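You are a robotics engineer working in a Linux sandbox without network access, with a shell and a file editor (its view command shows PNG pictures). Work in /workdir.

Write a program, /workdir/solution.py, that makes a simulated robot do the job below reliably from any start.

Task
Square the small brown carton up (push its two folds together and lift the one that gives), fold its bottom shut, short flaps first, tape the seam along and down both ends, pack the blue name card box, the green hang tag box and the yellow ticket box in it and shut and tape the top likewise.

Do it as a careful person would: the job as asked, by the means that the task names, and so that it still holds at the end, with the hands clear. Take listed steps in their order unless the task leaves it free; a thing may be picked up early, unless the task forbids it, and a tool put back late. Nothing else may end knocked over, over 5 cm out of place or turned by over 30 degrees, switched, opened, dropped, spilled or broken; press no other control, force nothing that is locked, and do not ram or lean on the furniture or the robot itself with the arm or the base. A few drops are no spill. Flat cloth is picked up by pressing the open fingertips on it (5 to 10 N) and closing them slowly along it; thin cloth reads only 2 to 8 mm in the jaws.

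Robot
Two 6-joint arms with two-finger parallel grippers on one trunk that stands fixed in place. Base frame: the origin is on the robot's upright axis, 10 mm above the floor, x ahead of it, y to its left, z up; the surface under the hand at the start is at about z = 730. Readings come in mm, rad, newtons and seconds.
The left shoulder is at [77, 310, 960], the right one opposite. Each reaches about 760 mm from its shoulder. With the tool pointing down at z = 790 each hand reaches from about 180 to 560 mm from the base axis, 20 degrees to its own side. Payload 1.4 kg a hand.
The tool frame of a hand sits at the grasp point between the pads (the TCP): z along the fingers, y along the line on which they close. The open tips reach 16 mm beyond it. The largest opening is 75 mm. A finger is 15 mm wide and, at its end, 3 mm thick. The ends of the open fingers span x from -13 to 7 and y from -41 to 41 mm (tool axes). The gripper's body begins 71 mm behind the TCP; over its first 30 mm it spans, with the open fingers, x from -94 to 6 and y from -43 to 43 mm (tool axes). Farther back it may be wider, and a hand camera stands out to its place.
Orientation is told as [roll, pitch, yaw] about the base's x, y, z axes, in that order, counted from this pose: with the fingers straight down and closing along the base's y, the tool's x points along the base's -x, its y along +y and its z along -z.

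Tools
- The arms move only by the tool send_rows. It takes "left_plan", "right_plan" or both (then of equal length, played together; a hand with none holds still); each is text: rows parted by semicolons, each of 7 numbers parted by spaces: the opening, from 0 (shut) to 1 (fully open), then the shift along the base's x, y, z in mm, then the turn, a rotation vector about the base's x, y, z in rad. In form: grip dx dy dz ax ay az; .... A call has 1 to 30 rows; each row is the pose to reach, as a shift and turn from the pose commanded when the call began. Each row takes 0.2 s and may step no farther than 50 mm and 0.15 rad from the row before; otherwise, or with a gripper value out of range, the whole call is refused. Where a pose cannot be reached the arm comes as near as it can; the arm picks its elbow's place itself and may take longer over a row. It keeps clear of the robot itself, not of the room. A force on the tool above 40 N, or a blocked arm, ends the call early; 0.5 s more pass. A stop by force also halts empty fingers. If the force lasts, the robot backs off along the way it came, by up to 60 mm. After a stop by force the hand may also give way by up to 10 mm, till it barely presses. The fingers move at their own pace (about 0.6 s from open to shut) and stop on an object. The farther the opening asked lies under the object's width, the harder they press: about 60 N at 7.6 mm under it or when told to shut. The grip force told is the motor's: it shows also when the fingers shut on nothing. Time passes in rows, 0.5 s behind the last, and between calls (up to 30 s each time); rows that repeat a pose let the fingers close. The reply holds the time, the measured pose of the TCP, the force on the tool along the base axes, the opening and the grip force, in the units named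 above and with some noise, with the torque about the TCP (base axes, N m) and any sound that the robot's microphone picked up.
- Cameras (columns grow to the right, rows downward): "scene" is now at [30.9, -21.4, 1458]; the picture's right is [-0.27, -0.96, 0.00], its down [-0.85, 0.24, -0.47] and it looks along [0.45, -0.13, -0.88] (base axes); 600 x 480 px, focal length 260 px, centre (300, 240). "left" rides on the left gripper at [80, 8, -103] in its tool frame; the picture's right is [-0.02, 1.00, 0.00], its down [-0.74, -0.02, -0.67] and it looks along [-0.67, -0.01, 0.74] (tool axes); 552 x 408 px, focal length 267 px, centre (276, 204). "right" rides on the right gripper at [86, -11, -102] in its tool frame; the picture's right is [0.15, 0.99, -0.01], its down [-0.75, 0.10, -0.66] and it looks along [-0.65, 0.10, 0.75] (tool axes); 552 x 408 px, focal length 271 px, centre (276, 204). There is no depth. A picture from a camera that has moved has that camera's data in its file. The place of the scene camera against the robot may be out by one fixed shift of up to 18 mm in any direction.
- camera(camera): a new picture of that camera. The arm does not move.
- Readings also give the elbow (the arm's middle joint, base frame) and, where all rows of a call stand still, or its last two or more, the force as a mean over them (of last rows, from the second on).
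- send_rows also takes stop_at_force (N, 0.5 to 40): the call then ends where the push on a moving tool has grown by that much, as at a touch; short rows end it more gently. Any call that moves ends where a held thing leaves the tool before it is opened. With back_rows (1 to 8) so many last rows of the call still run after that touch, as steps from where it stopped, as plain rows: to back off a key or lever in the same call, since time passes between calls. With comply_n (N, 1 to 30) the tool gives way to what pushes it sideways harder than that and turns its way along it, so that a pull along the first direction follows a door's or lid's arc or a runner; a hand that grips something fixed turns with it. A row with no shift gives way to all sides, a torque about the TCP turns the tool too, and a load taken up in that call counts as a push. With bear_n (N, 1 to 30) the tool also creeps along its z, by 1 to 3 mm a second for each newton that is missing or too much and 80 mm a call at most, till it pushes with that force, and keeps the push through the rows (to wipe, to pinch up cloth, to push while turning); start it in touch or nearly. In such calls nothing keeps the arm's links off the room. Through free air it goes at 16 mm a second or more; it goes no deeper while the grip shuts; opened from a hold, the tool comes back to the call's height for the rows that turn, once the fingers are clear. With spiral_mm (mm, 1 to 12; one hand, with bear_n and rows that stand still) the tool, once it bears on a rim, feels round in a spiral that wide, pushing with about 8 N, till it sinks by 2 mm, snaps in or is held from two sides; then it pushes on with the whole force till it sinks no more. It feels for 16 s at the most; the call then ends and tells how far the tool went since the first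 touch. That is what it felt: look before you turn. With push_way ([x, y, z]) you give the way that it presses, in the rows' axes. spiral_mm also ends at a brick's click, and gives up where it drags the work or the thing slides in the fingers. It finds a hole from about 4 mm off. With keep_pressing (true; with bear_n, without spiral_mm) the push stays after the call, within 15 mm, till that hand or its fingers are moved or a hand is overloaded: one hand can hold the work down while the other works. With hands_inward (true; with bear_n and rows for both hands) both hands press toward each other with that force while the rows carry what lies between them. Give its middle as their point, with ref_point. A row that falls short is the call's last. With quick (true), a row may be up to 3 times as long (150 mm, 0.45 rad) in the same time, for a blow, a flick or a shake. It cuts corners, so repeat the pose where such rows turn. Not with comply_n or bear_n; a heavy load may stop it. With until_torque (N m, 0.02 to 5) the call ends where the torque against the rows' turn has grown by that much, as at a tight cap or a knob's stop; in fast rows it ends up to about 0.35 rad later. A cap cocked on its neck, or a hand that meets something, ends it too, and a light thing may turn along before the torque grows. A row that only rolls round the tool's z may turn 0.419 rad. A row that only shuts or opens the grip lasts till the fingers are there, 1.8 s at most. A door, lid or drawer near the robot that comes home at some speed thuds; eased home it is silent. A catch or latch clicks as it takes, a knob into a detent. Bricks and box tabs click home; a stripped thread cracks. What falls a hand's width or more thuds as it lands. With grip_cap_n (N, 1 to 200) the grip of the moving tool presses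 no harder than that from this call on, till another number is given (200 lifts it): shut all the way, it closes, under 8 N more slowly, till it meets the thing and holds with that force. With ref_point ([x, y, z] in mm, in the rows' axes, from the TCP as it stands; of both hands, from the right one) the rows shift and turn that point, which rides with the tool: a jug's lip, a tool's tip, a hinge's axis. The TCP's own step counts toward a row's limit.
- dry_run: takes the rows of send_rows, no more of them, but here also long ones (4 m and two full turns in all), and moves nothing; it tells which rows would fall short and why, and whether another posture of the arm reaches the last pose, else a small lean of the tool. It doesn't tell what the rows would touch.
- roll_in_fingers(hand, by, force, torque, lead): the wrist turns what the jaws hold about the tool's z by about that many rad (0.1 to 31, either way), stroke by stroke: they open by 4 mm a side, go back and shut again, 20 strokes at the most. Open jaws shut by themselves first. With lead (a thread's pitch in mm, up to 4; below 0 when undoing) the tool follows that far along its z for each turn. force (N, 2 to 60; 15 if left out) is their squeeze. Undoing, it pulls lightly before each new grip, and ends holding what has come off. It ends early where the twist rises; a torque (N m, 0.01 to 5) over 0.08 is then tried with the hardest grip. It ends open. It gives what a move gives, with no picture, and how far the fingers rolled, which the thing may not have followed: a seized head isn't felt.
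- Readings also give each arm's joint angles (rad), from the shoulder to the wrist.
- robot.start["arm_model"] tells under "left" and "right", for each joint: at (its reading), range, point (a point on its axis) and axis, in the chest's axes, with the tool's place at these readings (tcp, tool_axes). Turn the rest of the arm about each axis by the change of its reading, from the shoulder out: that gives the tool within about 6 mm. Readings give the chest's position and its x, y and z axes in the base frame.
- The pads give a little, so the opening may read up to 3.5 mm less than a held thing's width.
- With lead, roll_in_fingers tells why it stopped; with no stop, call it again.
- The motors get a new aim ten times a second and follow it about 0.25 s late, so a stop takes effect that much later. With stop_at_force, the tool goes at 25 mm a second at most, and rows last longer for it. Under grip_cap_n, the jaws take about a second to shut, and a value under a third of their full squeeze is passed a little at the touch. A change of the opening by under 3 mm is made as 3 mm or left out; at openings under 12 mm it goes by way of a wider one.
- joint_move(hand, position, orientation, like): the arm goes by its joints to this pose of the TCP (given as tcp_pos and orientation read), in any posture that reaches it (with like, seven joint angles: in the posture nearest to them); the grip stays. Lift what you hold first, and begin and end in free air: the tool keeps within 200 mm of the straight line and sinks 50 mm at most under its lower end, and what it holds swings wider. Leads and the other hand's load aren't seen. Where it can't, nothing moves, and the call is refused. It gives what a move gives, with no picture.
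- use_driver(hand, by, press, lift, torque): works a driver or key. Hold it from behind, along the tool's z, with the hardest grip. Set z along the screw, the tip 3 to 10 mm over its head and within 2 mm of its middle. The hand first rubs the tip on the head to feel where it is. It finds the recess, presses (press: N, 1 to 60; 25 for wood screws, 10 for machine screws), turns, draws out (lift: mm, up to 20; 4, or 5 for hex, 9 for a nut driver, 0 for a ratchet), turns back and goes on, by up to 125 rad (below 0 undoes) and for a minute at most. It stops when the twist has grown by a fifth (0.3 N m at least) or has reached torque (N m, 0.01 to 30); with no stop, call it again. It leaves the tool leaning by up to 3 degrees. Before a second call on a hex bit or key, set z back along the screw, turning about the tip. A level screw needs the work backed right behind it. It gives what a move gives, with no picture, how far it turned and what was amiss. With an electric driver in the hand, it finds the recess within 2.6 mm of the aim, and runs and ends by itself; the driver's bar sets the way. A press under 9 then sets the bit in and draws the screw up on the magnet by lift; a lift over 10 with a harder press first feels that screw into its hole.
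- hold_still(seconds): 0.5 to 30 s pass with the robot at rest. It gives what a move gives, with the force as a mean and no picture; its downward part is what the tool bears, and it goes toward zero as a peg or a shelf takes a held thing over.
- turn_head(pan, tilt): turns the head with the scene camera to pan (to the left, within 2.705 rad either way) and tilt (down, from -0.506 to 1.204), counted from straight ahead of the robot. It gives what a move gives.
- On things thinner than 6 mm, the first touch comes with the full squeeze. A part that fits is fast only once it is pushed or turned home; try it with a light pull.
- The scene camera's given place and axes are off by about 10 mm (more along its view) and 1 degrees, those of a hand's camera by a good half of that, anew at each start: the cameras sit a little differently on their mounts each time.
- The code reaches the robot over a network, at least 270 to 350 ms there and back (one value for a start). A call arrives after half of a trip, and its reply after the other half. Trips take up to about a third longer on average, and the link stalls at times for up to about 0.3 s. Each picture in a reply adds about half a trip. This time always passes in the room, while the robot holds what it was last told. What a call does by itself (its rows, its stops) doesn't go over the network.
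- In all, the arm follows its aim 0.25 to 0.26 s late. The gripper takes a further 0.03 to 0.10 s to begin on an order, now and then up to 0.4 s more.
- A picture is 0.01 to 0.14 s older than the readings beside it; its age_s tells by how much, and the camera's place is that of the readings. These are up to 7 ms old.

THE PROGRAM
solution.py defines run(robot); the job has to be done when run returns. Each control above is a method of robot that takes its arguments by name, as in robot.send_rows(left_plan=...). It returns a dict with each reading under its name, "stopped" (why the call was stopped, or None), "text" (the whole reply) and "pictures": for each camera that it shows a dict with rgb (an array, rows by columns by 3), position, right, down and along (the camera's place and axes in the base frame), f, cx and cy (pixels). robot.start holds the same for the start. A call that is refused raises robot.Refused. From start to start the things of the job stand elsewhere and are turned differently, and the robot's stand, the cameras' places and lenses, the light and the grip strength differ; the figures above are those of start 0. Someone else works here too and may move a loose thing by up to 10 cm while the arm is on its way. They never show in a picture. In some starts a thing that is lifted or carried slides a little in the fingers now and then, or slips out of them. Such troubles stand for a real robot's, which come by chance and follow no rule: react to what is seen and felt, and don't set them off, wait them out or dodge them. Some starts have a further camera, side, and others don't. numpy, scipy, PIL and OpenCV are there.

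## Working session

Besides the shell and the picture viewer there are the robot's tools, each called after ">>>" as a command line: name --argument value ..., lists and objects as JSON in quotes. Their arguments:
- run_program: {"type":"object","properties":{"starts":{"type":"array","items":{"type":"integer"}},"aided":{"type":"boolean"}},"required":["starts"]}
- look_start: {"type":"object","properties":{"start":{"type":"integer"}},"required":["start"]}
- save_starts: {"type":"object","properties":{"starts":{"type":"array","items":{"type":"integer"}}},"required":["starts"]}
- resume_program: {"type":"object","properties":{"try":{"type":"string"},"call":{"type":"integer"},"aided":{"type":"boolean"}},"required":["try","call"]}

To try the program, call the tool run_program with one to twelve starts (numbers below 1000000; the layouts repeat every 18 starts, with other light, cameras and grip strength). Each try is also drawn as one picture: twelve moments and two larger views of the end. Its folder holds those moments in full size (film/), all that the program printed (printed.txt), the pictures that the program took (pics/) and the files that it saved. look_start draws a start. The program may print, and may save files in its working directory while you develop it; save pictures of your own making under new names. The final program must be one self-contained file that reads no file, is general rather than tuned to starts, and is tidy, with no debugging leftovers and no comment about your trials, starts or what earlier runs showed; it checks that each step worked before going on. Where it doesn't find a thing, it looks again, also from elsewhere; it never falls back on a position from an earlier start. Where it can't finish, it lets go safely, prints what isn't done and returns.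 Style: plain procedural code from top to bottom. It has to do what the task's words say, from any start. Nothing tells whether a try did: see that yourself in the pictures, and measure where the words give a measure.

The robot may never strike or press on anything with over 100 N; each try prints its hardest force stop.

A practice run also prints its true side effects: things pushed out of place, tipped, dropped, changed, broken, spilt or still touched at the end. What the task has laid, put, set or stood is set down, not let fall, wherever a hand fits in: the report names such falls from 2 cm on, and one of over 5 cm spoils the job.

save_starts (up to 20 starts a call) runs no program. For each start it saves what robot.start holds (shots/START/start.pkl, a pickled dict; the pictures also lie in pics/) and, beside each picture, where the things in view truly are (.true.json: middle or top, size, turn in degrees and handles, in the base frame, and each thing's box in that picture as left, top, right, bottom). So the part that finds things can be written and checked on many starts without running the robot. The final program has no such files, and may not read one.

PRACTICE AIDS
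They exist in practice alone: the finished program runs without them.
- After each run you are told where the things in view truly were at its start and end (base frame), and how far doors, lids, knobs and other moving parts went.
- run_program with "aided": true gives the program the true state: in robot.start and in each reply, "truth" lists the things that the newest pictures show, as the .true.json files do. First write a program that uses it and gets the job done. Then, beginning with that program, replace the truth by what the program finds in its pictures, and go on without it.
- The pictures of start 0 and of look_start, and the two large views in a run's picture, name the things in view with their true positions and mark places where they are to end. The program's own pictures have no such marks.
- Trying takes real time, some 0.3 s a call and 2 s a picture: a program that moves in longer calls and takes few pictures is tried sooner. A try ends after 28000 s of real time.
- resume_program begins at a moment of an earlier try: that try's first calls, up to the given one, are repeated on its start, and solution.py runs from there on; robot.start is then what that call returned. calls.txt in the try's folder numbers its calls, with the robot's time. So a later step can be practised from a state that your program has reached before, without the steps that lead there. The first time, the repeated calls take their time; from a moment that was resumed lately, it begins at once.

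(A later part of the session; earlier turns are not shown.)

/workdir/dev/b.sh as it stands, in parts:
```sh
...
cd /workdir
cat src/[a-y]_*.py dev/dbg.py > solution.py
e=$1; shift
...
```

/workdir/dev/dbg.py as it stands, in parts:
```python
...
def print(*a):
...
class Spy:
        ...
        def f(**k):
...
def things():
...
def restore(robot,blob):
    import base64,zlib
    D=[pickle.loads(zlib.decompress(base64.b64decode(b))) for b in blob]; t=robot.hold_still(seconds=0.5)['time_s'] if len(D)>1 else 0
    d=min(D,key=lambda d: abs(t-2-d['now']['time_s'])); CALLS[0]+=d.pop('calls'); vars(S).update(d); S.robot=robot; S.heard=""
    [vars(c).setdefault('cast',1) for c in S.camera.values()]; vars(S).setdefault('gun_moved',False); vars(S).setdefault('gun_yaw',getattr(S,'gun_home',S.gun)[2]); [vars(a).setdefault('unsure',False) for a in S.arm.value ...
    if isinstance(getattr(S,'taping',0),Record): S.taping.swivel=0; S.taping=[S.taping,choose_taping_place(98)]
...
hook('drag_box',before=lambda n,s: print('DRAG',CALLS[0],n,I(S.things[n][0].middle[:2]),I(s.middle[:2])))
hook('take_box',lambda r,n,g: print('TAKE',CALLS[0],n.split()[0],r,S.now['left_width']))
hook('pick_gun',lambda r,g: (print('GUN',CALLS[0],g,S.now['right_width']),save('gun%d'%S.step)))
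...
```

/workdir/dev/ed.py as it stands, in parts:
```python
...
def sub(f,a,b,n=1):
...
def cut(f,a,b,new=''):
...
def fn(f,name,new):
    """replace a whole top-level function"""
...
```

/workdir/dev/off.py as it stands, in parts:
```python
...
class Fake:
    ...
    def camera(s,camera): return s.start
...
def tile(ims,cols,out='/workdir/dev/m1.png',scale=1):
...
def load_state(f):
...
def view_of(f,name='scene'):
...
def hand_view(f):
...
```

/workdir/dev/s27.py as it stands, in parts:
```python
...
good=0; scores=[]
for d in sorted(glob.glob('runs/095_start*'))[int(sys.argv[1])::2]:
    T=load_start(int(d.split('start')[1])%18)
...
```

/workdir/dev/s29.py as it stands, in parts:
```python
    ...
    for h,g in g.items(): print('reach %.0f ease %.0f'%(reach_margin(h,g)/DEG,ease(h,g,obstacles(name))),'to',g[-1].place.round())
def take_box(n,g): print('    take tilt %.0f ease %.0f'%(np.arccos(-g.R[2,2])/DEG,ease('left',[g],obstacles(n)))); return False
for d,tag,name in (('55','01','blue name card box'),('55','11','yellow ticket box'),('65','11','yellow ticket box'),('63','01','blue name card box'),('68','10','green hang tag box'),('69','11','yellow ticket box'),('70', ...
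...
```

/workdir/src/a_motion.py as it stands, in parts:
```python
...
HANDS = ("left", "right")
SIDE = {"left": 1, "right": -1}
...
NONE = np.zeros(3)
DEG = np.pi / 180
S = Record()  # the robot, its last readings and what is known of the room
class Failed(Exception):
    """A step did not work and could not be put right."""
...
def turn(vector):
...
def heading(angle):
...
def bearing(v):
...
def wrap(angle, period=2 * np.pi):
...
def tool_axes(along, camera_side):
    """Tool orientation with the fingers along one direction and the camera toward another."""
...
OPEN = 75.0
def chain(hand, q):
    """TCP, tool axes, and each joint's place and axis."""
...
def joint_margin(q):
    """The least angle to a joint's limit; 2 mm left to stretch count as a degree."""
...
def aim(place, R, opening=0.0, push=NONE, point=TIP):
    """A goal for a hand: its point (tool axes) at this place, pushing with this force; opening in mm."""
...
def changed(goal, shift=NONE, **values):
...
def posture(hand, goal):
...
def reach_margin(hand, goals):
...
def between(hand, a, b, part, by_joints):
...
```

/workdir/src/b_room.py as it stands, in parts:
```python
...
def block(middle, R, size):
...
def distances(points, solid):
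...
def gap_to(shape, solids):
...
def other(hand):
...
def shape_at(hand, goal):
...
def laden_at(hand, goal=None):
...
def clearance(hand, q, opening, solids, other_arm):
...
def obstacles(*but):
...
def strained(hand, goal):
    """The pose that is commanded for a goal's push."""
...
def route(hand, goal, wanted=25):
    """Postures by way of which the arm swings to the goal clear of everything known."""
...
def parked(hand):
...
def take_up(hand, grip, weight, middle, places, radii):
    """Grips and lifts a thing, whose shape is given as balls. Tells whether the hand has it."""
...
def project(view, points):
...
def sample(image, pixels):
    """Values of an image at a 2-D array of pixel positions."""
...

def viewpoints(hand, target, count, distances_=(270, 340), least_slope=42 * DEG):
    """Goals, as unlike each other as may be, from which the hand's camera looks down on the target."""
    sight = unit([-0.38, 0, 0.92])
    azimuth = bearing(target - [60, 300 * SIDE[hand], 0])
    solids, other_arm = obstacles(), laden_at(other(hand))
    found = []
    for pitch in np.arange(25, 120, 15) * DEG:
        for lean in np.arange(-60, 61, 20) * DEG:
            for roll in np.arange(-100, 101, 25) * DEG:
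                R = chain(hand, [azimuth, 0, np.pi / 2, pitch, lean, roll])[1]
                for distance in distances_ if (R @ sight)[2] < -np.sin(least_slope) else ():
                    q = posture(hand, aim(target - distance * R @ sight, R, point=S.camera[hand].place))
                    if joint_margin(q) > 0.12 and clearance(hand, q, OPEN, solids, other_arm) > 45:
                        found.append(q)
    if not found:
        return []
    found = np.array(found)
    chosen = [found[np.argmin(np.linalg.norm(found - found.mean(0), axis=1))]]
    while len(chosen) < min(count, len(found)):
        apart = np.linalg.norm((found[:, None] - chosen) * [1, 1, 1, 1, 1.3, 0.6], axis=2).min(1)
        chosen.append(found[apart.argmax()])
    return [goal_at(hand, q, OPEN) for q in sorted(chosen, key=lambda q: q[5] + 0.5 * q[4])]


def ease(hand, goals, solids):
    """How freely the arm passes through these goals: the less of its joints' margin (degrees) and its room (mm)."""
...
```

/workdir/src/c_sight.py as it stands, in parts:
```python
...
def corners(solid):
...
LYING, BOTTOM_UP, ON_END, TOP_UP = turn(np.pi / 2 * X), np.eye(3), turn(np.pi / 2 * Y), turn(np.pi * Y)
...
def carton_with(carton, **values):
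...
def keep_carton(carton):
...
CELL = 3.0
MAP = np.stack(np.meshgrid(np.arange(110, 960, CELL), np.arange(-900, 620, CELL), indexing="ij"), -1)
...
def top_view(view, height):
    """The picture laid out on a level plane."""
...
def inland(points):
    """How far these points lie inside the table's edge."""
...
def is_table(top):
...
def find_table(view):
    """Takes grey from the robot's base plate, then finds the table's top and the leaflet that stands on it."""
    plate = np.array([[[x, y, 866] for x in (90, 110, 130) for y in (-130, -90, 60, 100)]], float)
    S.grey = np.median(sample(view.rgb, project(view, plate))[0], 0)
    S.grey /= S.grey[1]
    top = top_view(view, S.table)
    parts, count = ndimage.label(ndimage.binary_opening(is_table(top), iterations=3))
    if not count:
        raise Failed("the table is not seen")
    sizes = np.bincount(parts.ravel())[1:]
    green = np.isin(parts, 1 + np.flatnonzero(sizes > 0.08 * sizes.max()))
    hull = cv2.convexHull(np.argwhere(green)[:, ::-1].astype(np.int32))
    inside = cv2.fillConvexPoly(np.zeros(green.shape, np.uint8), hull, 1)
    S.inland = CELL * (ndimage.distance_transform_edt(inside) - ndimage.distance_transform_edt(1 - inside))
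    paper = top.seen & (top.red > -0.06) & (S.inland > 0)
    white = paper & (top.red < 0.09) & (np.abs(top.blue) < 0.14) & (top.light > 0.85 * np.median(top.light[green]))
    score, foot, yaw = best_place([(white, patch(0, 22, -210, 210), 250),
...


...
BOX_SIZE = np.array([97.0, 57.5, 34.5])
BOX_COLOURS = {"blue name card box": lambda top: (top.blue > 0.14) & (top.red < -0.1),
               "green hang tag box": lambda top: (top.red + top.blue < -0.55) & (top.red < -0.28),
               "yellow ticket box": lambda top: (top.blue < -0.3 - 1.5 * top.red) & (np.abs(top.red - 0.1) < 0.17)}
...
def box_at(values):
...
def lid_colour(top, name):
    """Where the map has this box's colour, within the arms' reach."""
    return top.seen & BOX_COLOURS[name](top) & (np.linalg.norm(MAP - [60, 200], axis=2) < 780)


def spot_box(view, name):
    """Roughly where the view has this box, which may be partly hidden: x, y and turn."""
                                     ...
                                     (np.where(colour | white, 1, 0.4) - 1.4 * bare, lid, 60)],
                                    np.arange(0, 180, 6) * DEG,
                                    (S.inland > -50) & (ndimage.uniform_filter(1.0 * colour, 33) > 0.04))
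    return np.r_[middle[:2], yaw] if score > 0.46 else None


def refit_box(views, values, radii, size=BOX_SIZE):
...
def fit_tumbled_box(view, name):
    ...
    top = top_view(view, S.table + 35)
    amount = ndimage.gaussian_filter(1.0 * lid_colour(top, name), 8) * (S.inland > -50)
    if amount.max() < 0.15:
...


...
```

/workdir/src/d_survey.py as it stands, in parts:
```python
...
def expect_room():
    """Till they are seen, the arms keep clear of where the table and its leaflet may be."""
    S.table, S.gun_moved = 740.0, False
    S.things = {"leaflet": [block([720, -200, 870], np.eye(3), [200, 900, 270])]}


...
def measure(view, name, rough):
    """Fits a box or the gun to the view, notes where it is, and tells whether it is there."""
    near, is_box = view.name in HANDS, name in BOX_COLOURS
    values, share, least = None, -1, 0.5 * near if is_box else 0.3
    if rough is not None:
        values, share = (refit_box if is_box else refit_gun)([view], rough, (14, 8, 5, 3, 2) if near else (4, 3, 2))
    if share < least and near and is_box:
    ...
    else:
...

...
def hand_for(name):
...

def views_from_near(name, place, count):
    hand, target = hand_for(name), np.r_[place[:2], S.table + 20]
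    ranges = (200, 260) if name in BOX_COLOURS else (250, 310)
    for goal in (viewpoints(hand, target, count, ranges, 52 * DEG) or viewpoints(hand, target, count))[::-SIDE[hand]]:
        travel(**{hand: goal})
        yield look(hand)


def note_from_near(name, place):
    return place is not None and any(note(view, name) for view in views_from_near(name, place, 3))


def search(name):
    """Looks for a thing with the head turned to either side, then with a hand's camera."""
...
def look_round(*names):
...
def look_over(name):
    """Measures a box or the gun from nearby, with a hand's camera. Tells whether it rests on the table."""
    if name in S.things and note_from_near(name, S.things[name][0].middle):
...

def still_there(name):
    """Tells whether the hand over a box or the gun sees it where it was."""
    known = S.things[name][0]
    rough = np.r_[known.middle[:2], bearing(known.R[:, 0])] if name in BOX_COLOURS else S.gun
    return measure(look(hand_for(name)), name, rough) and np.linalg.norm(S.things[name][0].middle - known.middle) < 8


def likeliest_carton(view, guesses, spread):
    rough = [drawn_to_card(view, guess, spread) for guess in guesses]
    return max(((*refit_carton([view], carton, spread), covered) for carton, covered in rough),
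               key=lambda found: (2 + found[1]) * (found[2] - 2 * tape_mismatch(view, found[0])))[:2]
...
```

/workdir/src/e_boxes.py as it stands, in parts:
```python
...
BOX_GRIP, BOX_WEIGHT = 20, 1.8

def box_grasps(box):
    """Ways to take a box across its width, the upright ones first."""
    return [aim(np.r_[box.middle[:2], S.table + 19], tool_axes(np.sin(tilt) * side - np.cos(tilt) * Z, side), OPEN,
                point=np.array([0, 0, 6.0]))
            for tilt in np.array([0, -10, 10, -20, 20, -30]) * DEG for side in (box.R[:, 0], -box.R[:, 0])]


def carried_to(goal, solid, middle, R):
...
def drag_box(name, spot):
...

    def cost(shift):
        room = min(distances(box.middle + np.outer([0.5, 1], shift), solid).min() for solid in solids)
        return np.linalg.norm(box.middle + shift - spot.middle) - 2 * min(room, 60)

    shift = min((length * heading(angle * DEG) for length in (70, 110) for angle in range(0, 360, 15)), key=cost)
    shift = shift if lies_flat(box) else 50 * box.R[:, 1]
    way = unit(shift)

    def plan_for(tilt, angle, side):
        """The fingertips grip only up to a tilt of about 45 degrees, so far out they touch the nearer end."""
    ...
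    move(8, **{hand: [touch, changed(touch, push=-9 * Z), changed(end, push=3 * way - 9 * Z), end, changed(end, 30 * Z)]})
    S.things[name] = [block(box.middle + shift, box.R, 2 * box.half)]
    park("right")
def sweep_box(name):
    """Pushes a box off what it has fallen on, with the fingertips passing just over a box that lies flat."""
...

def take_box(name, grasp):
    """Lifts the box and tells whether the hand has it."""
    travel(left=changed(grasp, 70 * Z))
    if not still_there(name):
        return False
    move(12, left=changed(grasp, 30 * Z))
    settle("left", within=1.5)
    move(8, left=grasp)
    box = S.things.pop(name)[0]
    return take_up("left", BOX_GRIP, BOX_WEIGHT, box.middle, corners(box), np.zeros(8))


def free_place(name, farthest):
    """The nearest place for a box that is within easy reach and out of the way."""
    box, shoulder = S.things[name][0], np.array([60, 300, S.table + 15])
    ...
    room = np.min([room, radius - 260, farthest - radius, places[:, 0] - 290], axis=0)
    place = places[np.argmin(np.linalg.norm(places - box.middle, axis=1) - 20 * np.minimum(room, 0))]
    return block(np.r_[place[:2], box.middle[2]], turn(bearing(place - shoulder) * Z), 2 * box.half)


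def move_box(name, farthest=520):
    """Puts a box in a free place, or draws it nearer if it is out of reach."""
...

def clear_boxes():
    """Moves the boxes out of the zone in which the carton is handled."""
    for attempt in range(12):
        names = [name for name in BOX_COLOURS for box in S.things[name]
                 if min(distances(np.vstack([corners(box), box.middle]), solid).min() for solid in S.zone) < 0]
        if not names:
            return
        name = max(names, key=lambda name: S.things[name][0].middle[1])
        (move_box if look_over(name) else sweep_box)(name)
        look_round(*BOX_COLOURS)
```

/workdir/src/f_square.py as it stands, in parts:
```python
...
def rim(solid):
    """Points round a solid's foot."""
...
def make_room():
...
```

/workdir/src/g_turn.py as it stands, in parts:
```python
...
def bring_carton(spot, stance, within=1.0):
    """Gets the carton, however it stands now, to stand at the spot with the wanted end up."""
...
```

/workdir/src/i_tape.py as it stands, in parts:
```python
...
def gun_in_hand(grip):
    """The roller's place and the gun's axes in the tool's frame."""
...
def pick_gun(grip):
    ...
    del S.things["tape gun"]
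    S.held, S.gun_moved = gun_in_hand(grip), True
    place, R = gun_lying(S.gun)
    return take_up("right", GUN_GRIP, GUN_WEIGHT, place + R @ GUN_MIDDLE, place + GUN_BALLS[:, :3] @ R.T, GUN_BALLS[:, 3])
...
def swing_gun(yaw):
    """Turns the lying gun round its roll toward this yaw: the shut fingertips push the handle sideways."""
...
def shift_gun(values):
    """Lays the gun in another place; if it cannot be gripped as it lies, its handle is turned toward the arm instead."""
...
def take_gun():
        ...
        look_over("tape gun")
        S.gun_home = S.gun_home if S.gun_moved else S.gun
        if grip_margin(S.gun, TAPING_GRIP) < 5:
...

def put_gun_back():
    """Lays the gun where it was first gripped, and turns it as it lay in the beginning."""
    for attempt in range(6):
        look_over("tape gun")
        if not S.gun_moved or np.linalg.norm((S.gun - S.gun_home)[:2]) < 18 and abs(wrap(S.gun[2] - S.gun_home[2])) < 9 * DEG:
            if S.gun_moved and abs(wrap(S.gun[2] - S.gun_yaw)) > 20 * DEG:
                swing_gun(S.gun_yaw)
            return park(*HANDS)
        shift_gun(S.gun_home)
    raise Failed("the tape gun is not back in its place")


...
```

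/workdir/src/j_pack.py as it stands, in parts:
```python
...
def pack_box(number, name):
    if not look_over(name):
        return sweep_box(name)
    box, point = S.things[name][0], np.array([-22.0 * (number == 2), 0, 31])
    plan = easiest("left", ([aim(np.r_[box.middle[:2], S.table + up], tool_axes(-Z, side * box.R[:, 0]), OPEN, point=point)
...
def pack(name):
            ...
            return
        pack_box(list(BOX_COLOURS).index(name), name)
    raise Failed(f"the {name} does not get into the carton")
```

```bash
cd /workdir && cat > dev/s26.py <<'E'
exec(open('dev/off.py').read())
ims=[]
_bp=best_place
def best_place(*a,**k): r=_bp(*a,**k); print('   score %.2f'%r[0],r[1]); return r
def show(v,name,at):
    top=top_view(v,S.table+28); c=top.seen&BOX_COLOURS[name](top)
    white = top.seen & (np.abs(top.red) < 0.1) & (np.abs(top.blue) < 0.2) & ~is_table(top)
    im=sample(v.rgb,project(v,np.dstack([MAP,np.full(MAP.shape[:2],S.table+28)])))
    a=im*(0.4+0.6*top.seen[...,None])
    b=np.dstack([c*255,white*255,is_table(top)*120]); ims.extend([a[:220,100:450][::-1,::-1],b[:220,100:450][::-1,::-1]])
    r=spot_box(v,name); print(name,r, r is not None and refit_box([v],r,(4,3,2))[1])
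    near=np.linalg.norm(MAP-at,axis=2)<60; y=near&(top.blue<-0.5); k=np.linalg.norm(MAP-S.carton.place[:2],axis=2)<90
    print('yellow',np.percentile(top.red[y],[10,50,90]),np.percentile(top.blue[y],[10,50,90]),'card',*([np.percentile(top.red[k&top.seen],[10,50,90]),np.percentile(top.blue[k&top.seen],[10,50,90])] if (k&top.seen).any() else []))
load_state('runs/099_start86/state_01.pkl'); F=sorted(glob.glob('runs/099_start86/pics/*.png'))
sc=[f for f in F if 'scene' in f]; L=[f for f in F if 'left' in f]
show(view_of(sc[6]),'yellow ticket box',[401,11]); print(sc[6],[f[-12:-9] for f in L[:18]])
show(hand_view([f for f in L if f<sc[6]][-3]),'yellow ticket box',[401,11])
tile(ims,4,scale=1.1)
E
python3 dev/s26.py
```

```text
   score 1.00 [242. -54.   0.]
yellow ticket box [242. -54.   0.] 0.22
yellow [-0.03 -0.01  0.11] [-1.84 -0.61 -0.52] card [0.19 0.2  0.21] [-0.4  -0.39 -0.35]
runs/099_start86/pics/077_scene.png ['000', '008', '012', '047', '058', '060', '081', '083', '086', '088', '744']
   score 0.63 [395.  12.   0.]
yellow ticket box [395.    12.     1.68] 0.8
yellow [0.08 0.12 0.13] [-1.31 -1.14 -0.62] card [0.14 0.17 0.17] [-0.36 -0.35 -0.31]
```

View /workdir/dev/m1.png

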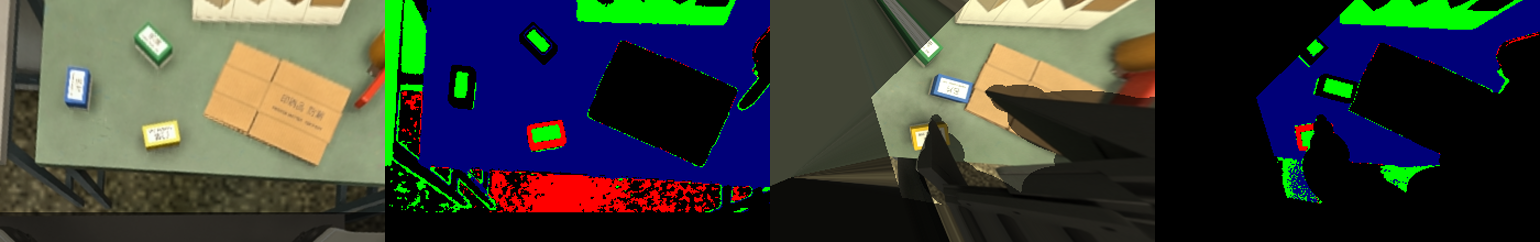

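```bash
cd /workdir && awk '/STEP 7/,0' runs/099_start77/out.txt | cut -c1-210 | sed -n '7,22p'; sed -n '/^def bring_carton/,$p' src/g_turn.py; python3 - <<'E'
exec(open('dev/off.py').read())
F=sorted(glob.glob('runs/099_start85/pics/*.png')); C=[int(l.split()[0]) for l in open('runs/099_start85/calls.txt') if 'camera' in l]; F=[f for f in F if '/000' not in f]; D=dict(zip(C,F))
G=sorted(glob.glob('runs/099_start77/pics/*.png')); C=[int(l.split()[0]) for l in open('runs/099_start77/calls.txt') if 'camera' in l]; G=[f for f in G if '/000' not in f]; E=dict(zip(C,G))
r=[c for c in E if c>290 and 'right' in E[c]]; print(r[:3])
tile([cv2.imread(f)[...,::-1] for f in (D[366],D[372],D[374],D[383],E[r[0]],E[r[1]])],3,scale=0.6)
E
```

```text
GUN 268 (-52, 12, 1) 21.7
## 278 pushed True [-6 4 -1][2 -1 -13] C[402 -41 853] y-4 t90 bb=90 fb=90 lb=90 sh=87
NOTE 280 travel<tape_far_end ['stopped in row 19 (right hand): the held thing left the tool; '] [7 27 84 29 22 -76]
TROUBLE 283 Failed('the tape gun has slipped out of the hand') roll:2054<tape_far_end:2139<tape_seam:2172<shut_and_tape:2202<carry_out:2347 
RELAX 289 left travel<park
SEE 291 BOTTOM_UP [427 27] yaw -4 sh 82 0.64  | C[414 -48 853] y-3 t90
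  meas 295 r tape ok 0.43 [670 -233] -99 off [8 9] 1 t0
SWING_GUN 295
  meas 304 r tape ok 0.56 [630 -243] -63 off [8 10] 1 t0
  meas 307 r tape ok 0.45 [626 -253] -64 off [4 0] 0 t0
GUN 307 (-72, 44, -1) 59.8
  meas 310 r tape NO 0.45 [0 0] 0 off [-622 253] 64 t0
  meas 312 r tape ok 0.52 [626 -242] -64 off [4 11] 0 t0
  meas 315 r tape ok 0.43 [625 -253] -64 off [3 0] 0 t0
GUN 315 (-72, 44, -1) 59.8
  meas 318 r tape NO 0.43 [0 0] 0 off [-622 253] 64 t0
def bring_carton(spot, stance, within=1.0):
    """Gets the carton, however it stands now, to stand at the spot with the wanted end up."""
    for attempt in range(8):
        if np.allclose(S.carton.stance, stance) and stands_at(spot, within + attempt / 8):
            return
        if S.carton.stance[2, 2] * stance[2, 2] > -0.5:
            carry_carton(spot, stance)
        elif np.allclose(stance, BOTTOM_UP):
            break
        elif stands_at(S.taping[BOTTOM], 2):
            tip_on_end()
        else:
            raise Failed("the carton stands where it cannot be turned over")
    raise Failed("the carton does not come to stand as it should")
[295, 304, 307]
```

View /workdir/dev/m1.png

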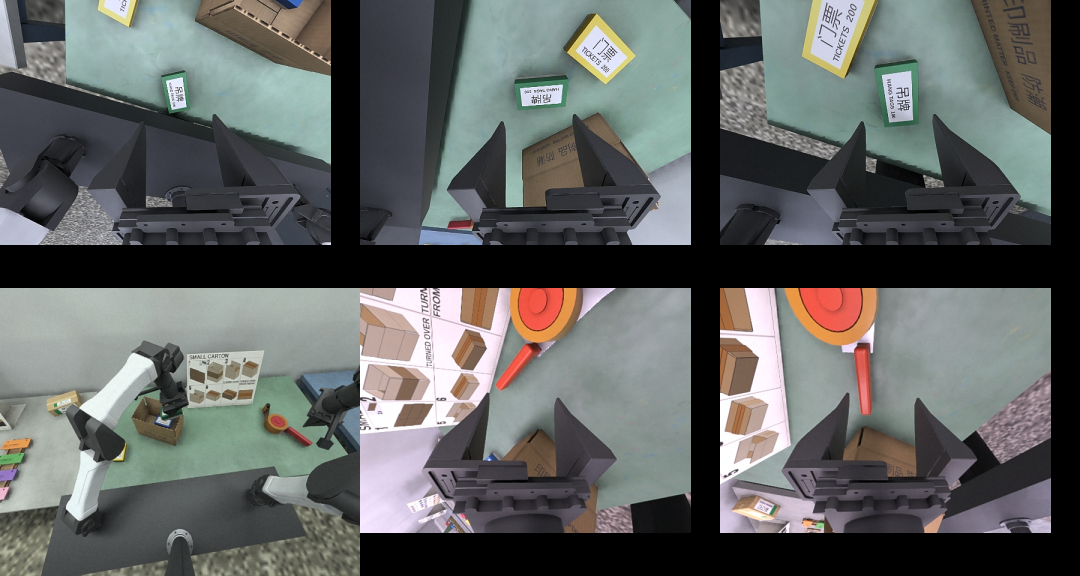

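```bash
cd /workdir && cat > dev/s31.py <<'E'
exec(open('dev/off.py').read())
def park(*a): pass
def settle(*a,**k): pass
def travel(*a,**g):
    for h,g in g.items():
        print('   ',h,'tip',g.place.round(),'z',g.R[:,2],'x',g.R[:,0],'q',(posture(h,g)/DEG).round())
        P=[S.arm[h].goal]+route(h,g); print('   route gap',min(gap_to(shape_at(h,between(h,a,b,t,True))[:-8],S.things['carton']) for a,b in zip(P,P[1:]) for t in np.linspace(0,1,30))); S.arm[h].goal=g
def move(*a,**g):
    for h,g in g.items(): print([(round(reach_margin(h,[x])/DEG),round(gap_to(shape_at(h,x)[:-8],S.things['carton'])),round(gap_to(shape_at(h,strained(h,x))[:-8],S.things['carton']))) for x in g]); S.arm[h].goal=g[-1]
def look(h): pass
load_state('runs/099_start85/state_10.pkl'); name='green hang tag box'; print(S.carton.place,S.carton.yaw/DEG)
next(views_from_near(name,S.things[name][0].middle,3))
S.things[name]=[box_at(np.r_[199,102,29*DEG,BOX_SIZE])]; move_box(name,450)
next(views_from_near(name,S.things[name][0].middle,3))
E
python3 dev/s31.py; sed -n '364,372p' runs/099_start85/calls.txt; grep -B3 "STEP 10" runs/099_start85/out.txt | cut -c1-150
```

```text
[419.76  11.97   0.  ] 86.92549904186643
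    left tip [235. 137. 961.] z [ 0.05 -0.07 -1.  ] x [0.9  0.44 0.02] q [-55. -16. 119.  72.   0.  99.]
   route gap 63.485816164205815
    left tip [199. 102. 810.] z [-0.22 -0.13 -0.97] x [-0.84 -0.48  0.26] q [-36.  13. 133.  41. -14. -65.]
   route gap 30.247646863068354
[(40, 6, 6), (40, 6, 2), (49, 16, 15), (49, 16, 16), (43, 17, 17)]
    left tip [276. 173. 886.] z [ 0.07 -0.05 -1.  ] x [-0.55  0.83 -0.08] q [-35.   0. 121.  53.   0.  21.]
   route gap -7.765259617627386
364 915.6 s camera
365 918.4 s send_rows
366 918.7 s camera
367 926.9 s send_rows
368 930.6 s send_rows
369 937.5 s send_rows
370 938.8 s send_rows
371 944.4 s send_rows
372 944.7 s camera
TAKE 349 blue True 55.5
INSPECT [420 12] [87 87 90 88 91 88 1 1 1 3] | C[502 11 788] y-92 t90 sh=88 b[35 -4 16] y-1 t0
INSIDE blue name card box True
STEP 10 packing the green hang tag box call 364 t 915.3 cpu 38
```

```bash
cd /workdir && cat >> dev/s31.py <<'E'
print('---')
load_state('runs/099_start85/state_10.pkl'); S.things[name]=[box_at(np.r_[199,102,29*DEG,BOX_SIZE])]; move_box(name,450)
g=viewpoints('left',np.r_[S.things[name][0].middle[:2],S.table+20],3,(200,260),52*DEG)[-1]; P=[S.arm['left'].goal]+route('left',g); print(len(P))
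for a,b in zip(P,P[1:]):
    q0,q1=posture('left',a),posture('left',b); print((q0/DEG).round(),(q1/DEG).round(),2+int(np.abs((q1-q0)*[12,12,10,7,6,5]).max()))
    print(np.array([clearance('left',q,75,obstacles(),laden_at('right')) for q in np.linspace(q0,q1,20)]).round())
S.things={}
for tb in (732,748):
  S.table=tb
  for number in (0,2):
    point=np.array([-22.0*(number==2),0,31])
    print(tb,number,[(r,round(max(ease('left',[aim([60+r*0.99,300-r*0.14,S.table+up],tool_axes(-Z,s*heading(-0.14)),OPEN,point=point) for up in (70,0)],obstacles()) for s in (1,-1)))) for r in (230,250,270,290,460,480,490,500,510,520)])
E
python3 dev/s31.py | sed -n '/---/,$p' | tail -n +5
```

```text
4
[-18.  25. 116.  50. -11. -47.] [-10.  15. 118.  50.  -4. -34.] 4
[-8. -6. -4. -2.  0.  3.  5.  7. 10. 13. 15. 18. 21. 23. 26. 29. 32. 35. 38. 40.]
[-10.  15. 118.  50.  -4. -34.] [-29.  -8. 107.  59. -13.   9.] 6
[40. 36. 34. 32. 29. 28. 29. 33. 35. 40. 44. 49. 56. 64. 72. 76. 78. 81. 85. 91.]
[-29.  -8. 107.  59. -13.   9.] [-35.   0. 121.  53.   0.  21.] 4
[91. 86. 82. 78. 75. 72. 69. 67. 66. 65. 65. 66. 67. 66. 66. 64. 60. 56. 52. 47.]
732 0 [(230, 0), (250, 19), (270, 39), (290, 48), (460, 13), (480, 4), (490, -4), (500, -10), (510, -15), (520, -21)]
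732 2 [(230, -22), (250, -2), (270, 17), (290, 37), (460, 24), (480, 14), (490, 9), (500, 5), (510, -3), (520, -9)]
748 0 [(230, 0), (250, 20), (270, 39), (290, 44), (460, 11), (480, 2), (490, -6), (500, -12), (510, -17), (520, -23)]
748 2 [(230, -14), (250, -2), (270, 18), (290, 37), (460, 22), (480, 12), (490, 7), (500, 3), (510, -5), (520, -11)]
```

```bash
cd /workdir && grep -n -A5 "^def stands_at" src/g_turn.py; python3 - <<'E'
exec(open('/workdir/dev/ed.py').read())
sub('c','''    S.inland = CELL * (ndimage.distance_transform_edt(inside) - ndimage.distance_transform_edt(1 - inside))
''','''    S.inland = CELL * ndimage.distance_transform_edt(inside)
    S.maybe_table = ndimage.binary_dilation(inside, iterations=24, mask=ndimage.binary_dilation(~top.seen, iterations=3))
''')
sub('c','''    """Where the map has this box's colour, within the arms' reach."""
    return top.seen & BOX_COLOURS[name](top) & (np''','''    """Where the map has this box's colour, on the table and within the arms' reach."""
    return top.seen & BOX_COLOURS[name](top) & S.maybe_table & (np''')
sub('c','''                                    np.arange(0, 180, 6) * DEG,
                                    (S.inland > -50) & (ndimage.uniform_filter(1.0 * colour, 33) > 0.04))''',
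'''                                    np.arange(0, 180, 6) * DEG,
                                    S.maybe_table & (ndimage.uniform_filter(1.0 * colour, 33) > 0.04))''')
sub('c',''', 8) * (S.inland > -50)''',''', 8)''')
sub('d','S.table, S.gun_moved = 740.0, False','S.table, S.lifted = 740.0, set()')
sub('d','''    values, share, least = None, -1, 0.5 * near if is_box else 0.3
''','''    values, share, least = None, -1, 0.3
    if is_box and (near or name in S.lifted):
        least = 0.5 * near  # from afar, a box that may have fallen askew is known by its colour alone
''')
sub('d','if near else (4, 3, 2))','if near else (5, 4, 3, 2))')
sub('i','''    S.held, S.gun_moved = gun_in_hand(grip), True
''','''    S.held = gun_in_hand(grip)
    S.lifted.add("tape gun")
''')
sub('i','S.gun_home if S.gun_moved else','S.gun_home if "tape gun" in S.lifted else')
fn('i','put_gun_back','''def put_gun_back():
    """Lays the gun where it was first gripped, and turns it as it lay in the beginning."""
    for attempt in range(6):
        look_over("tape gun")
        if np.linalg.norm((S.gun - S.gun_home)[:2]) < 22 and abs(wrap(S.gun[2] - S.gun_home[2])) < 9 * DEG:
            if abs(wrap(S.gun[2] - S.gun_yaw)) > 20 * DEG:
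                swing_gun(S.gun_yaw)
            return park(*HANDS)
        shift_gun(S.gun_home)
    raise Failed("the tape gun is not back in its place")
''')
sub('m','''                put_gun_back()
''','''                if "tape gun" in S.lifted:
                    put_gun_back()
''')
fn('d','views_from_near','''def views_from_near(name, place, count):
    """Pictures of a place from a hand's camera: steep and close ones, if the arms get there."""
    first, target = hand_for(name), np.r_[place[:2], S.table + 20]
    close = (200, 260) if name in BOX_COLOURS else (250, 310)
    for (ranges, slope), hand in product(((close, 52), ((230, 290, 350), 35)), (first, other(first))):
        goals = viewpoints(hand, target, count, ranges, slope * DEG, obstacles(name, *BOX_COLOURS)[1:])
        for goal in goals[::-SIDE[hand]]:
            park(other(hand))
            travel(**{hand: goal})
            yield look(hand)
        if goals:
            return
''')
fn('d','still_there','''def still_there(name):
    """Measures a box or the gun once more from the hand over it, and tells whether it lies about as it did."""
    known = S.things[name][0]
    rough = np.r_[known.middle[:2], bearing(known.R[:, 0])] if name in BOX_COLOURS else S.gun
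    if not measure(look(hand_for(name)), name, rough):
        return False
    now = S.things[name][0]
    return (np.linalg.norm(now.middle - known.middle) < 20 and abs(now.half[2] - known.half[2]) < 6
            and abs(now.R[:, 0] @ known.R[:, 1]) < 0.1)
''')
sub('b','''def viewpoints(hand, target, count, distances_=(270, 340), least_slope=42 * DEG):
    """Goals, as unlike each other as may be, from which the hand's camera looks down on the target."""''','''def viewpoints(hand, target, count, ranges=(270, 340), least_slope=42 * DEG, screens=()):
    """Goals, as unlike each other as may be, from which the hand's camera looks down on the target, past the screens."""''')
sub('b','''    for pitch in np.arange(25, 120, 15) * DEG:
        for lean in np.arange(-60, 61, 20) * DEG:
            for roll in np.arange(-100, 101, 25) * DEG:
                R = chain(hand, [azimuth, 0, np.pi / 2, pitch, lean, roll])[1]
                for distance in distances_ if (R @ sight)[2] < -np.sin(least_slope) else ():
                    q = posture(hand, aim(target - distance * R @ sight, R, point=S.camera[hand].place))
                    if joint_margin(q) > 0.12 and clearance(hand, q, OPEN, solids, other_arm) > 45:
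                        found.append(q)
''','''    for *wrist, distance in product(range(10, 120, 15), range(-60, 61, 20), range(-100, 101, 25), ranges):
        R = chain(hand, np.r_[azimuth, 0, np.pi / 2, np.array(wrist) * DEG])[1]
        if (R @ sight)[2] < -np.sin(least_slope):
            q = posture(hand, aim(target - distance * R @ sight, R, point=S.camera[hand].place))
            ray = np.c_[target - np.outer(np.linspace(60, distance, 12), R @ sight), np.linspace(25, 12, 12)]
            if joint_margin(q) > 0.12 and gap_to(ray, screens) > 0 and clearance(hand, q, OPEN, solids, other_arm) > 45:
                found.append(q)
''')
fn('b','ease','''def room_along(hand, goals, solids):
    shapes = [shape_at(hand, goal) for goal in goals]
    return min(min(gap_to(shape[:-8], solids), (shape[6:, 2] - shape[6:, 3]).min() - S.table) for shape in shapes)


def ease(hand, goals, solids):
    """How freely the arm passes through these goals: the less of its joints' margin (degrees) and its room (mm)."""
    margin = reach_margin(hand, goals) / DEG
    return min(margin, room_along(hand, goals, solids)) if margin > 0 else margin
''')
cut('e','    def plan_for(','    S.things[name] = [block(box.middle + shift','''    def plan_for(tilt, aside, angle, side):
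        """The fingertips grip only up to a tilt of about 45 degrees, so far out they touch the nearer end."""
        toward, (along, across, _) = heading(angle * DEG), box.R.T
        nearer = (tilt > 35) * (box.half[0] - 22) * (toward @ along) * along
        top = box.middle + box.half[2] * Z - (box.half[1] - 16) * (way @ across) * across - nearer
        R = tool_axes(np.sin(tilt * DEG) * toward - np.cos(tilt * DEG) * Z, side * toward) @ turn(aside * DEG * X)
        return [aim(top + step, R, 0 if aside else 20) for step in (30 * Z, NONE, shift / 2, shift)]

    def merit(choice):
        hand, (tilt, aside), angle, side = choice
        plan = plan_for(tilt, aside, angle, side)
        margin = reach_margin(hand, plan) / DEG
        room = room_along(hand, plan + [changed(plan[-1], 30 * Z, opening=OPEN)], solids) if margin > 0 else -20
        return min(margin, 3) + min(margin, 15) / 8 + min(room, 22) / 3 - max(tilt - 35, 0) / 3 - abs(aside) / 40

    leans = [(tilt, 0) for tilt in (15, 25, 35, 38, 40, 42, 44)] + [(tilt, aside) for tilt in (0, 20) for aside in (-18, 18)]
    hand, lean, angle, side = max(product(HANDS, leans, range(0, 360, 15), (-1, 1)), key=merit)
    above, touch, _, end = plan_for(*lean, angle, side)
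    park(other(hand))
    travel(**{hand: above})
    settle(hand, within=2)
    move(8, **{hand: [touch, changed(touch, push=-9 * Z), changed(end, push=3 * way - 9 * Z), end, changed(end, 30 * Z)]})
''')
fn('e','take_box','''def take_box(name, grasp):
    """Lifts the box and tells whether the hand has it."""
    known = S.things[name][0]
    travel(left=changed(grasp, 70 * Z))
    if not still_there(name):
        return False
    box = S.things.pop(name)[0]
    S.lifted.add(name)
    grasp = changed(grasp, (box.middle - known.middle) * [1, 1, 0])
    move(12, left=changed(grasp, 40 * Z))
    settle("left", within=1.5)
    move(8, left=grasp)
    return take_up("left", BOX_GRIP, BOX_WEIGHT, box.middle, corners(box), np.zeros(8))
''')
sub('e','''        (move_box if look_over(name) else sweep_box)(name)
''','''        if rests_on_table(name):
            move_box(name)
''')
sub('e','''def take_box(name, grasp):''','''def rests_on_table(name):
    """Measures a box. One that has been carried and now fits no place on the table is swept down."""
    if look_over(name) or name not in S.lifted:
        return True
    S.lifted.remove(name)
    sweep_box(name)
    return False


def take_box(name, grasp):''')
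sub('d','Tells whether it rests on the table."""','Tells whether that worked."""')
sub('j','''    if not look_over(name):
        return sweep_box(name)
''','')
sub('j','''        pack_box(list(BOX_COLOURS).index(name), name)
''','''        bring_carton(S.folding, TOP_UP, 2)
        if rests_on_table(name):
            pack_box(list(BOX_COLOURS).index(name), name)
''')
sub('dev/dbg.py',"vars(S).setdefault('gun_moved',False);","vars(S).setdefault('lifted',{'tape gun'} if getattr(S,'gun_moved',0) else set()); vars(S).setdefault('maybe_table',(S.inland>0)|(S.inland>-60)&(MAP[...,0]<225));")
sub('dev/off.py',"    for c in S.camera.values()","    vars(S).setdefault('lifted',set())\n    if 'inland' in d and 'maybe_table' not in d: S.maybe_table=(S.inland>0)|(S.inland>-60)&(MAP[...,0]<225)\n    for c in S.camera.values()")
E
python3 dev/names.py
cat > dev/s31.py <<'E'
exec(open('dev/off.py').read())
import time
def park(*a): pass
def settle(*a,**k): pass
def travel(*a,**g):
    for h,g in g.items(): S.arm[h].goal=g
def move(*a,**g):
    for h,g in g.items(): print('   drag',h,g[0].place.round(),g[-1].place.round(),'z',g[0].R[:,2],'y',g[0].R[2,1].round(2),'reach %.0f room %.0f'%(reach_margin(h,g)/DEG,room_along(h,g,obstacles(name))))
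def look(h): return h[0]
def take_box(n,g): print('   take tilt %.0f ease %.0f'%(np.arccos(-g.R[2,2])/DEG,ease('left',[g],obstacles(n)))); raise StopIteration
for d,tag,name in (('85','10','green hang tag box'),('81','09','blue name card box'),('83','11','yellow ticket box'),('87','11','yellow ticket box'),('82','10','green hang tag box')):
    load_state(f'runs/099_start{d}/state_{tag}.pkl'); print(d,name); t=time.time()
    try:
        for k in range(6):
            for h in HANDS: S.arm[h].goal=parked(h)
            print('  ',''.join(views_from_near(name,S.things[name][0].middle,3)),end=''); pack_box(list(BOX_COLOURS).index(name),name)
    except StopIteration: pass
    print('   %.1f s'%(time.time()-t))
E
python3 dev/s31.py
```

```text
18:def stands_at(spot, within=1.0):
19-    return (np.linalg.norm(S.carton.place - spot.place) < 22 * within
20-            and abs(wrap(S.carton.yaw - spot.yaw, np.pi)) < 7 * DEG * within)
21-
22-
23-def pinch(flap, inward, slant):
unused [] lines 2398 longest 136
85 green hang tag box
   lll   drag left [206. 102. 780.] [301. 157. 810.] z [-0.13 -0.43 -0.89] y -0.29 reach 26 room 10
   lll   take tilt 0 ease 10
   2.6 s
81 blue name card box
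   r   drag right [622. -82. 774.] [567.  13. 804.] z [ 0.31  0.53 -0.79] y 0.0 reach 9 room 12
   lll   drag left [555.  24. 774.] [555. 134. 804.] z [-0.   -0.42 -0.91] y -0.0 reach 8 room 20
   lll   drag left [566. 139. 774.] [471. 194. 804.] z [ 0.33 -0.31 -0.89] y -0.29 reach 31 room 11
   lll   drag left [465. 192. 774.] [410. 287. 804.] z [-0.15 -0.27 -0.95] y -0.31 reach 22 room 13
   lll   drag left [405. 284. 774.] [405. 354. 804.] z [-0.15 -0.55 -0.82] y 0.0 reach 16 room 19
   lll   take tilt 0 ease 38
   4.6 s
83 yellow ticket box
   l   drag left [220.  44. 777.] [275. 139. 807.] z [-0.16 -0.59 -0.79] y -0.0 reach 8 room 8
   lll   drag left [277. 113. 777.] [305. 219. 807.] z [-0.11 -0.41 -0.91] y 0.0 reach 24 room 23
   lll   take tilt 0 ease 16
   3.4 s
87 yellow ticket box
   rrr   drag right [ 627. -117.  779.] [598. -10. 809.] z [ 0.29  0.5  -0.82] y 0.0 reach 7 room 34
   r   drag left [585.   6. 779.] [557. 113. 809.] z [-0.   -0.62 -0.79] y 0.0 reach 4 room 31
   l   take tilt 30 ease 10
   1.2 s
82 green hang tag box
   lll   drag left [220. 313. 771.] [249. 420. 801.] z [-0.3   0.08 -0.95] y 0.31 reach 34 room 25
   lll   take tilt 20 ease 8
   1.4 s
```

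```bash
cd /workdir && python3 - <<'E'
exec(open('/workdir/dev/ed.py').read())
fn('e','box_grasps','''def box_grasps(box):
    """Ways to take a box across its width: by its middle and upright first."""
    return [aim(np.r_[box.middle[:2], S.table + 19] + along * side, tool_axes(np.sin(tilt) * side - np.cos(tilt) * Z, side),
                OPEN, point=np.array([0, 0, 6.0]))
            for along in (0, 20, -20) for tilt in np.array([0, -10, 10, -20, 20, -30, 30, -40]) * DEG
            for side in (box.R[:, 0], -box.R[:, 0])]
''')
cut('e','    def cost(shift):','    shift = shift if lies_flat','''    def cost(shift):
        outline_ = rim(box) + np.multiply.outer([0.35, 0.7, 1], shift)[:, None]
        room = min(inland(outline_[-1]).min() + 15, *(distances(outline_, solid).min() for solid in solids))
        return np.linalg.norm(box.middle + shift - spot.middle) - 4 * min(room, 20) - min(room, 45)

    shift = min((length * heading(angle * DEG) for length in (50, 80, 115) for angle in range(0, 360, 15)), key=cost)
''')
sub('e','outline_','swept',0)
E
sed -i "s/    load_state(f'runs\/099_start{d}\/state_{tag}.pkl'); print(d,name); t=time.time()/&\n    if d=='83': S.things[name]=[box_at(np.r_[654,63,68*DEG,BOX_SIZE])]/" dev/s31.py; python3 dev/s31.py; sed -i 's/runs\/095_start/runs\/099_start/; s/L\[:7:2\]+(L\[7:11\].*\[\])/L[:0]/' dev/s27.py; (python3 dev/s27.py 0 > dev/t0.txt 2>&1 & python3 dev/s27.py 1 > dev/t1.txt 2>&1; wait); cat dev/t0.txt dev/t1.txt | cut -c1-150;  sed -i 's/runs\/099_start/runs\/095_start/' dev/s27.py; (python3 dev/s27.py 0 > dev/t0.txt 2>&1 & python3 dev/s27.py 1 > dev/t1.txt 2>&1; wait); cat dev/t0.txt dev/t1.txt | cut -c1-150
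```

```text
85 green hang tag box
   lll   drag left [206. 102. 780.] [305. 159. 810.] z [-0.13 -0.43 -0.89] y -0.29 reach 26 room 10
   lll   take tilt 0 ease 9
   2.5 s
81 blue name card box
   r   drag right [619. -84. 774.] [589.  27. 804.] z [ 0.31  0.53 -0.79] y 0.0 reach 6 room 26
   lll   drag left [583.  41. 774.] [562. 118. 804.] z [ 0.3  -0.3  -0.91] y 0.0 reach 6 room 3
   ll   drag left [553. 114. 774.] [596. 139. 804.] z [ 0.23 -0.38 -0.89] y -0.29 reach 4 room 24
   lll   drag left [618. 149. 774.] [570. 136. 804.] z [ 0.41 -0.11 -0.91] y -0.0 reach 11 room 25
   lll   drag left [548. 126. 774.] [596. 139. 804.] z [ 0.23 -0.38 -0.89] y -0.29 reach 4 room 23
   lll   drag left [618. 149. 774.] [570. 136. 804.] z [ 0.41 -0.11 -0.91] y -0.0 reach 11 room 25
   4.1 s
83 yellow ticket box
   r   drag left [665.  63. 777.] [607. 162. 807.] z [ 0.58 -0.33 -0.74] y 0.0 reach 8 room 36
   lll   drag left [607. 158. 777.] [526. 240. 807.] z [ 0.29 -0.5  -0.82] y -0.0 reach 18 room 65
   lll   take tilt 0 ease 17
   1.2 s
87 yellow ticket box
   rrr   drag right [ 627. -117.  779.] [597.  -5. 809.] z [ 0.29  0.5  -0.82] y 0.0 reach 7 room 30
   r   take tilt 40 ease 9
   0.8 s
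82 green hang tag box
   lll   drag left [220. 313. 771.] [250. 424. 801.] z [-0.3   0.08 -0.95] y 0.31 reach 34 room 25
   lll   take tilt 30 ease 21
   1.5 s
18 [(0.5799999833106995, 0.94), (0.75, 0.86), (0.7799999713897705, 0.91), (0.7900000214576721, 0.82), (0.8100000023841858, 0.8), (0.8100000023841858, 
18 [(0.5799999833106995, 0.85), (0.75, 0.83), (0.7599999904632568, 0.9), (0.7900000214576721, 0.71), (0.7900000214576721, 0.88), (0.800000011920929, 0
18 [(0.5299999713897705, 0.87), (0.6000000238418579, 0.85), (0.6100000143051147, 0.84), (0.6700000166893005, 0.81), (0.7400000095367432, 0.85), (0.810
18 [(0.5799999833106995, 0.91), (0.6499999761581421, 0.82), (0.7099999785423279, 0.86), (0.800000011920929, 0.84), (0.8299999833106995, 0.78), (0.8299
```

```bash
cd /workdir && python3 - <<'E'
exec(open('/workdir/dev/ed.py').read())
sub('e','''    place = places[np.argmin(np.linalg.norm(places - box.middle, axis=1) - 20 * np.minimum(room, 0))]
    return block(np.r_[place[:2], box.middle[2]], turn(bearing(place - shoulder) * Z), 2 * box.half)
''','''    best = np.argmin(np.linalg.norm(places - box.middle, axis=1) - 20 * np.minimum(room, 0))
    spot = block(np.r_[places[best, :2], box.middle[2]], turn(bearing(places[best] - shoulder) * Z), 2 * box.half)
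    spot.cramped = room[best] < -5
    return spot
''')
fn('e','clear_boxes','''def clear_boxes():
    """Moves the boxes out of the zone in which the carton is handled, and to where they are easy to take."""
    def in_the_way(name):
        box = S.things[name][0]
        return min(distances(np.vstack([corners(box), box.middle]), solid).min() for solid in S.zone) < 0

    def awkward(name):
        place = S.things[name][0].middle[:2]
        return (place[0] < 270 or np.linalg.norm(place - [60, 300]) > 545) and not free_place(name).cramped

    for attempt in range(16):
        names = list(filter(in_the_way, BOX_COLOURS)) or list(filter(awkward, BOX_COLOURS))
        if not names:
            return
        name = max(names, key=lambda name: S.things[name][0].middle[1])
        if rests_on_table(name):
            move_box(name)
        look_round(*BOX_COLOURS)
''')
E
cat > dev/s32.py <<'E'
exec(open('dev/off.py').read())
def park(*a): pass
settle=lambda *a,**k: 0; look_round=park; rests_on_table=lambda n: CUR.__setitem__(0,n) or True; CUR=[0]; O=[]
def travel(*a,**g): pass
def move(*a,**g):
    for h,g in g.items(): O.append('%s:%sdrag(%.0f,%.0f)'%(CUR[0][0],h[0].replace('l',''),reach_margin(h,g)/DEG,min(99,room_along(h,g,obstacles(CUR[0])))))
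def take_box(n,g):
    O.append('%s:take(%.0f)'%(n[0],ease('left',[g,changed(g,70*Z)],obstacles(n))))
    if g.point[2]==31: raise StopIteration
    return True
def set_down(h,g): O.append('put(%.0f)[%.0f,%.0f]'%(ease('left',[g,changed(g,70*Z)],obstacles(CUR[0])),*g.place[:2]))
L={}
for f in sorted(glob.glob('runs/0[7-9]*_start*/state_02.pkl')): L[int(f.split('start')[1].split('/')[0])%18]=f
for i in sorted(L)[int(sys.argv[1])::2]:
    load_state(L[i]); T=S.taping; vars(S).pop('maybe_table'); load_state(L[i].replace('_02','_01')); O.clear()
    if i in(11,14): S.things['yellow ticket box']=[box_at(np.r_[(654,63,68*DEG) if i==11 else (400,8,99*DEG),BOX_SIZE])]
    choose_taping_place=lambda h: T[h<100] if isinstance(T,list) else T
    make_room(); O.append('|')
    keep_carton(carton_with(S.carton,place=S.folding.place,yaw=S.folding.yaw,shear=np.pi/2,stance=TOP_UP,flaps=np.array([[np.pi/2]*4,[0]*4])))
    for k,n in enumerate(BOX_COLOURS):
        CUR[0]=n
        try:
            for a in range(6): pack_box(k,n)
            O.append('STUCK')
        except StopIteration: pass
        del S.things[n]
    print('%2d'%i,*O)
E
(python3 dev/s32.py 0 > dev/t0.txt 2>&1 & python3 dev/s32.py 1 > dev/t1.txt 2>&1; wait); sort -n dev/t0.txt dev/t1.txt
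```

```text
                                                                               ~~~~~~~~~~^^^^^^
                                                                               ~~~~~~~~~~^^^^^^
                                                     ~~~~^^^^^^^^^^^^^^^^^^^^^^^^^^^^^^
                                                     ~~~~^^^^^^^^^^^^^^^^^^^^^^^^^^^^^^
    clear_boxes()
    clear_boxes()
    make_room(); O.append('|')
    make_room(); O.append('|')
    names = list(filter(in_the_way, BOX_COLOURS)) or list(filter(awkward, BOX_COLOURS))
    names = list(filter(in_the_way, BOX_COLOURS)) or list(filter(awkward, BOX_COLOURS))
    return (place[0] < 270 or np.linalg.norm(place - [60, 300]) > 545) and not free_place(name).cramped
    return (place[0] < 270 or np.linalg.norm(place - [60, 300]) > 545) and not free_place(name).cramped
    ~~~~~~~~~^^
    ~~~~~~~~~^^
    ~~~~~~~~~~~^^
    ~~~~~~~~~~~^^
  File "/workdir/dev/s32.py", line 18, in <module>
  File "/workdir/dev/s32.py", line 18, in <module>
  File "/workdir/src/e_boxes.py", line 141, in awkward
  File "/workdir/src/e_boxes.py", line 141, in awkward
  File "/workdir/src/e_boxes.py", line 144, in clear_boxes
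  File "/workdir/src/e_boxes.py", line 144, in clear_boxes
  File "/workdir/src/f_square.py", line 60, in make_room
  File "/workdir/src/f_square.py", line 60, in make_room
 0 y:take(19) put(24)[578,348] b:take(24) put(35)[326,324] | b:take(41) g:take(30) y:take(24) put(57)[506,348] y:take(25)
Traceback (most recent call last):
Traceback (most recent call last):
TypeError: free_place() missing 1 required positional argument: 'farthest'
TypeError: free_place() missing 1 required positional argument: 'farthest'
 2 g:take(38) put(39)[326,300] y:take(19) put(30)[470,300] b:take(16) put(28)[566,396] | b:take(18) put(21)[526,400] b:take(13) g:take(39) y:take(33)
```

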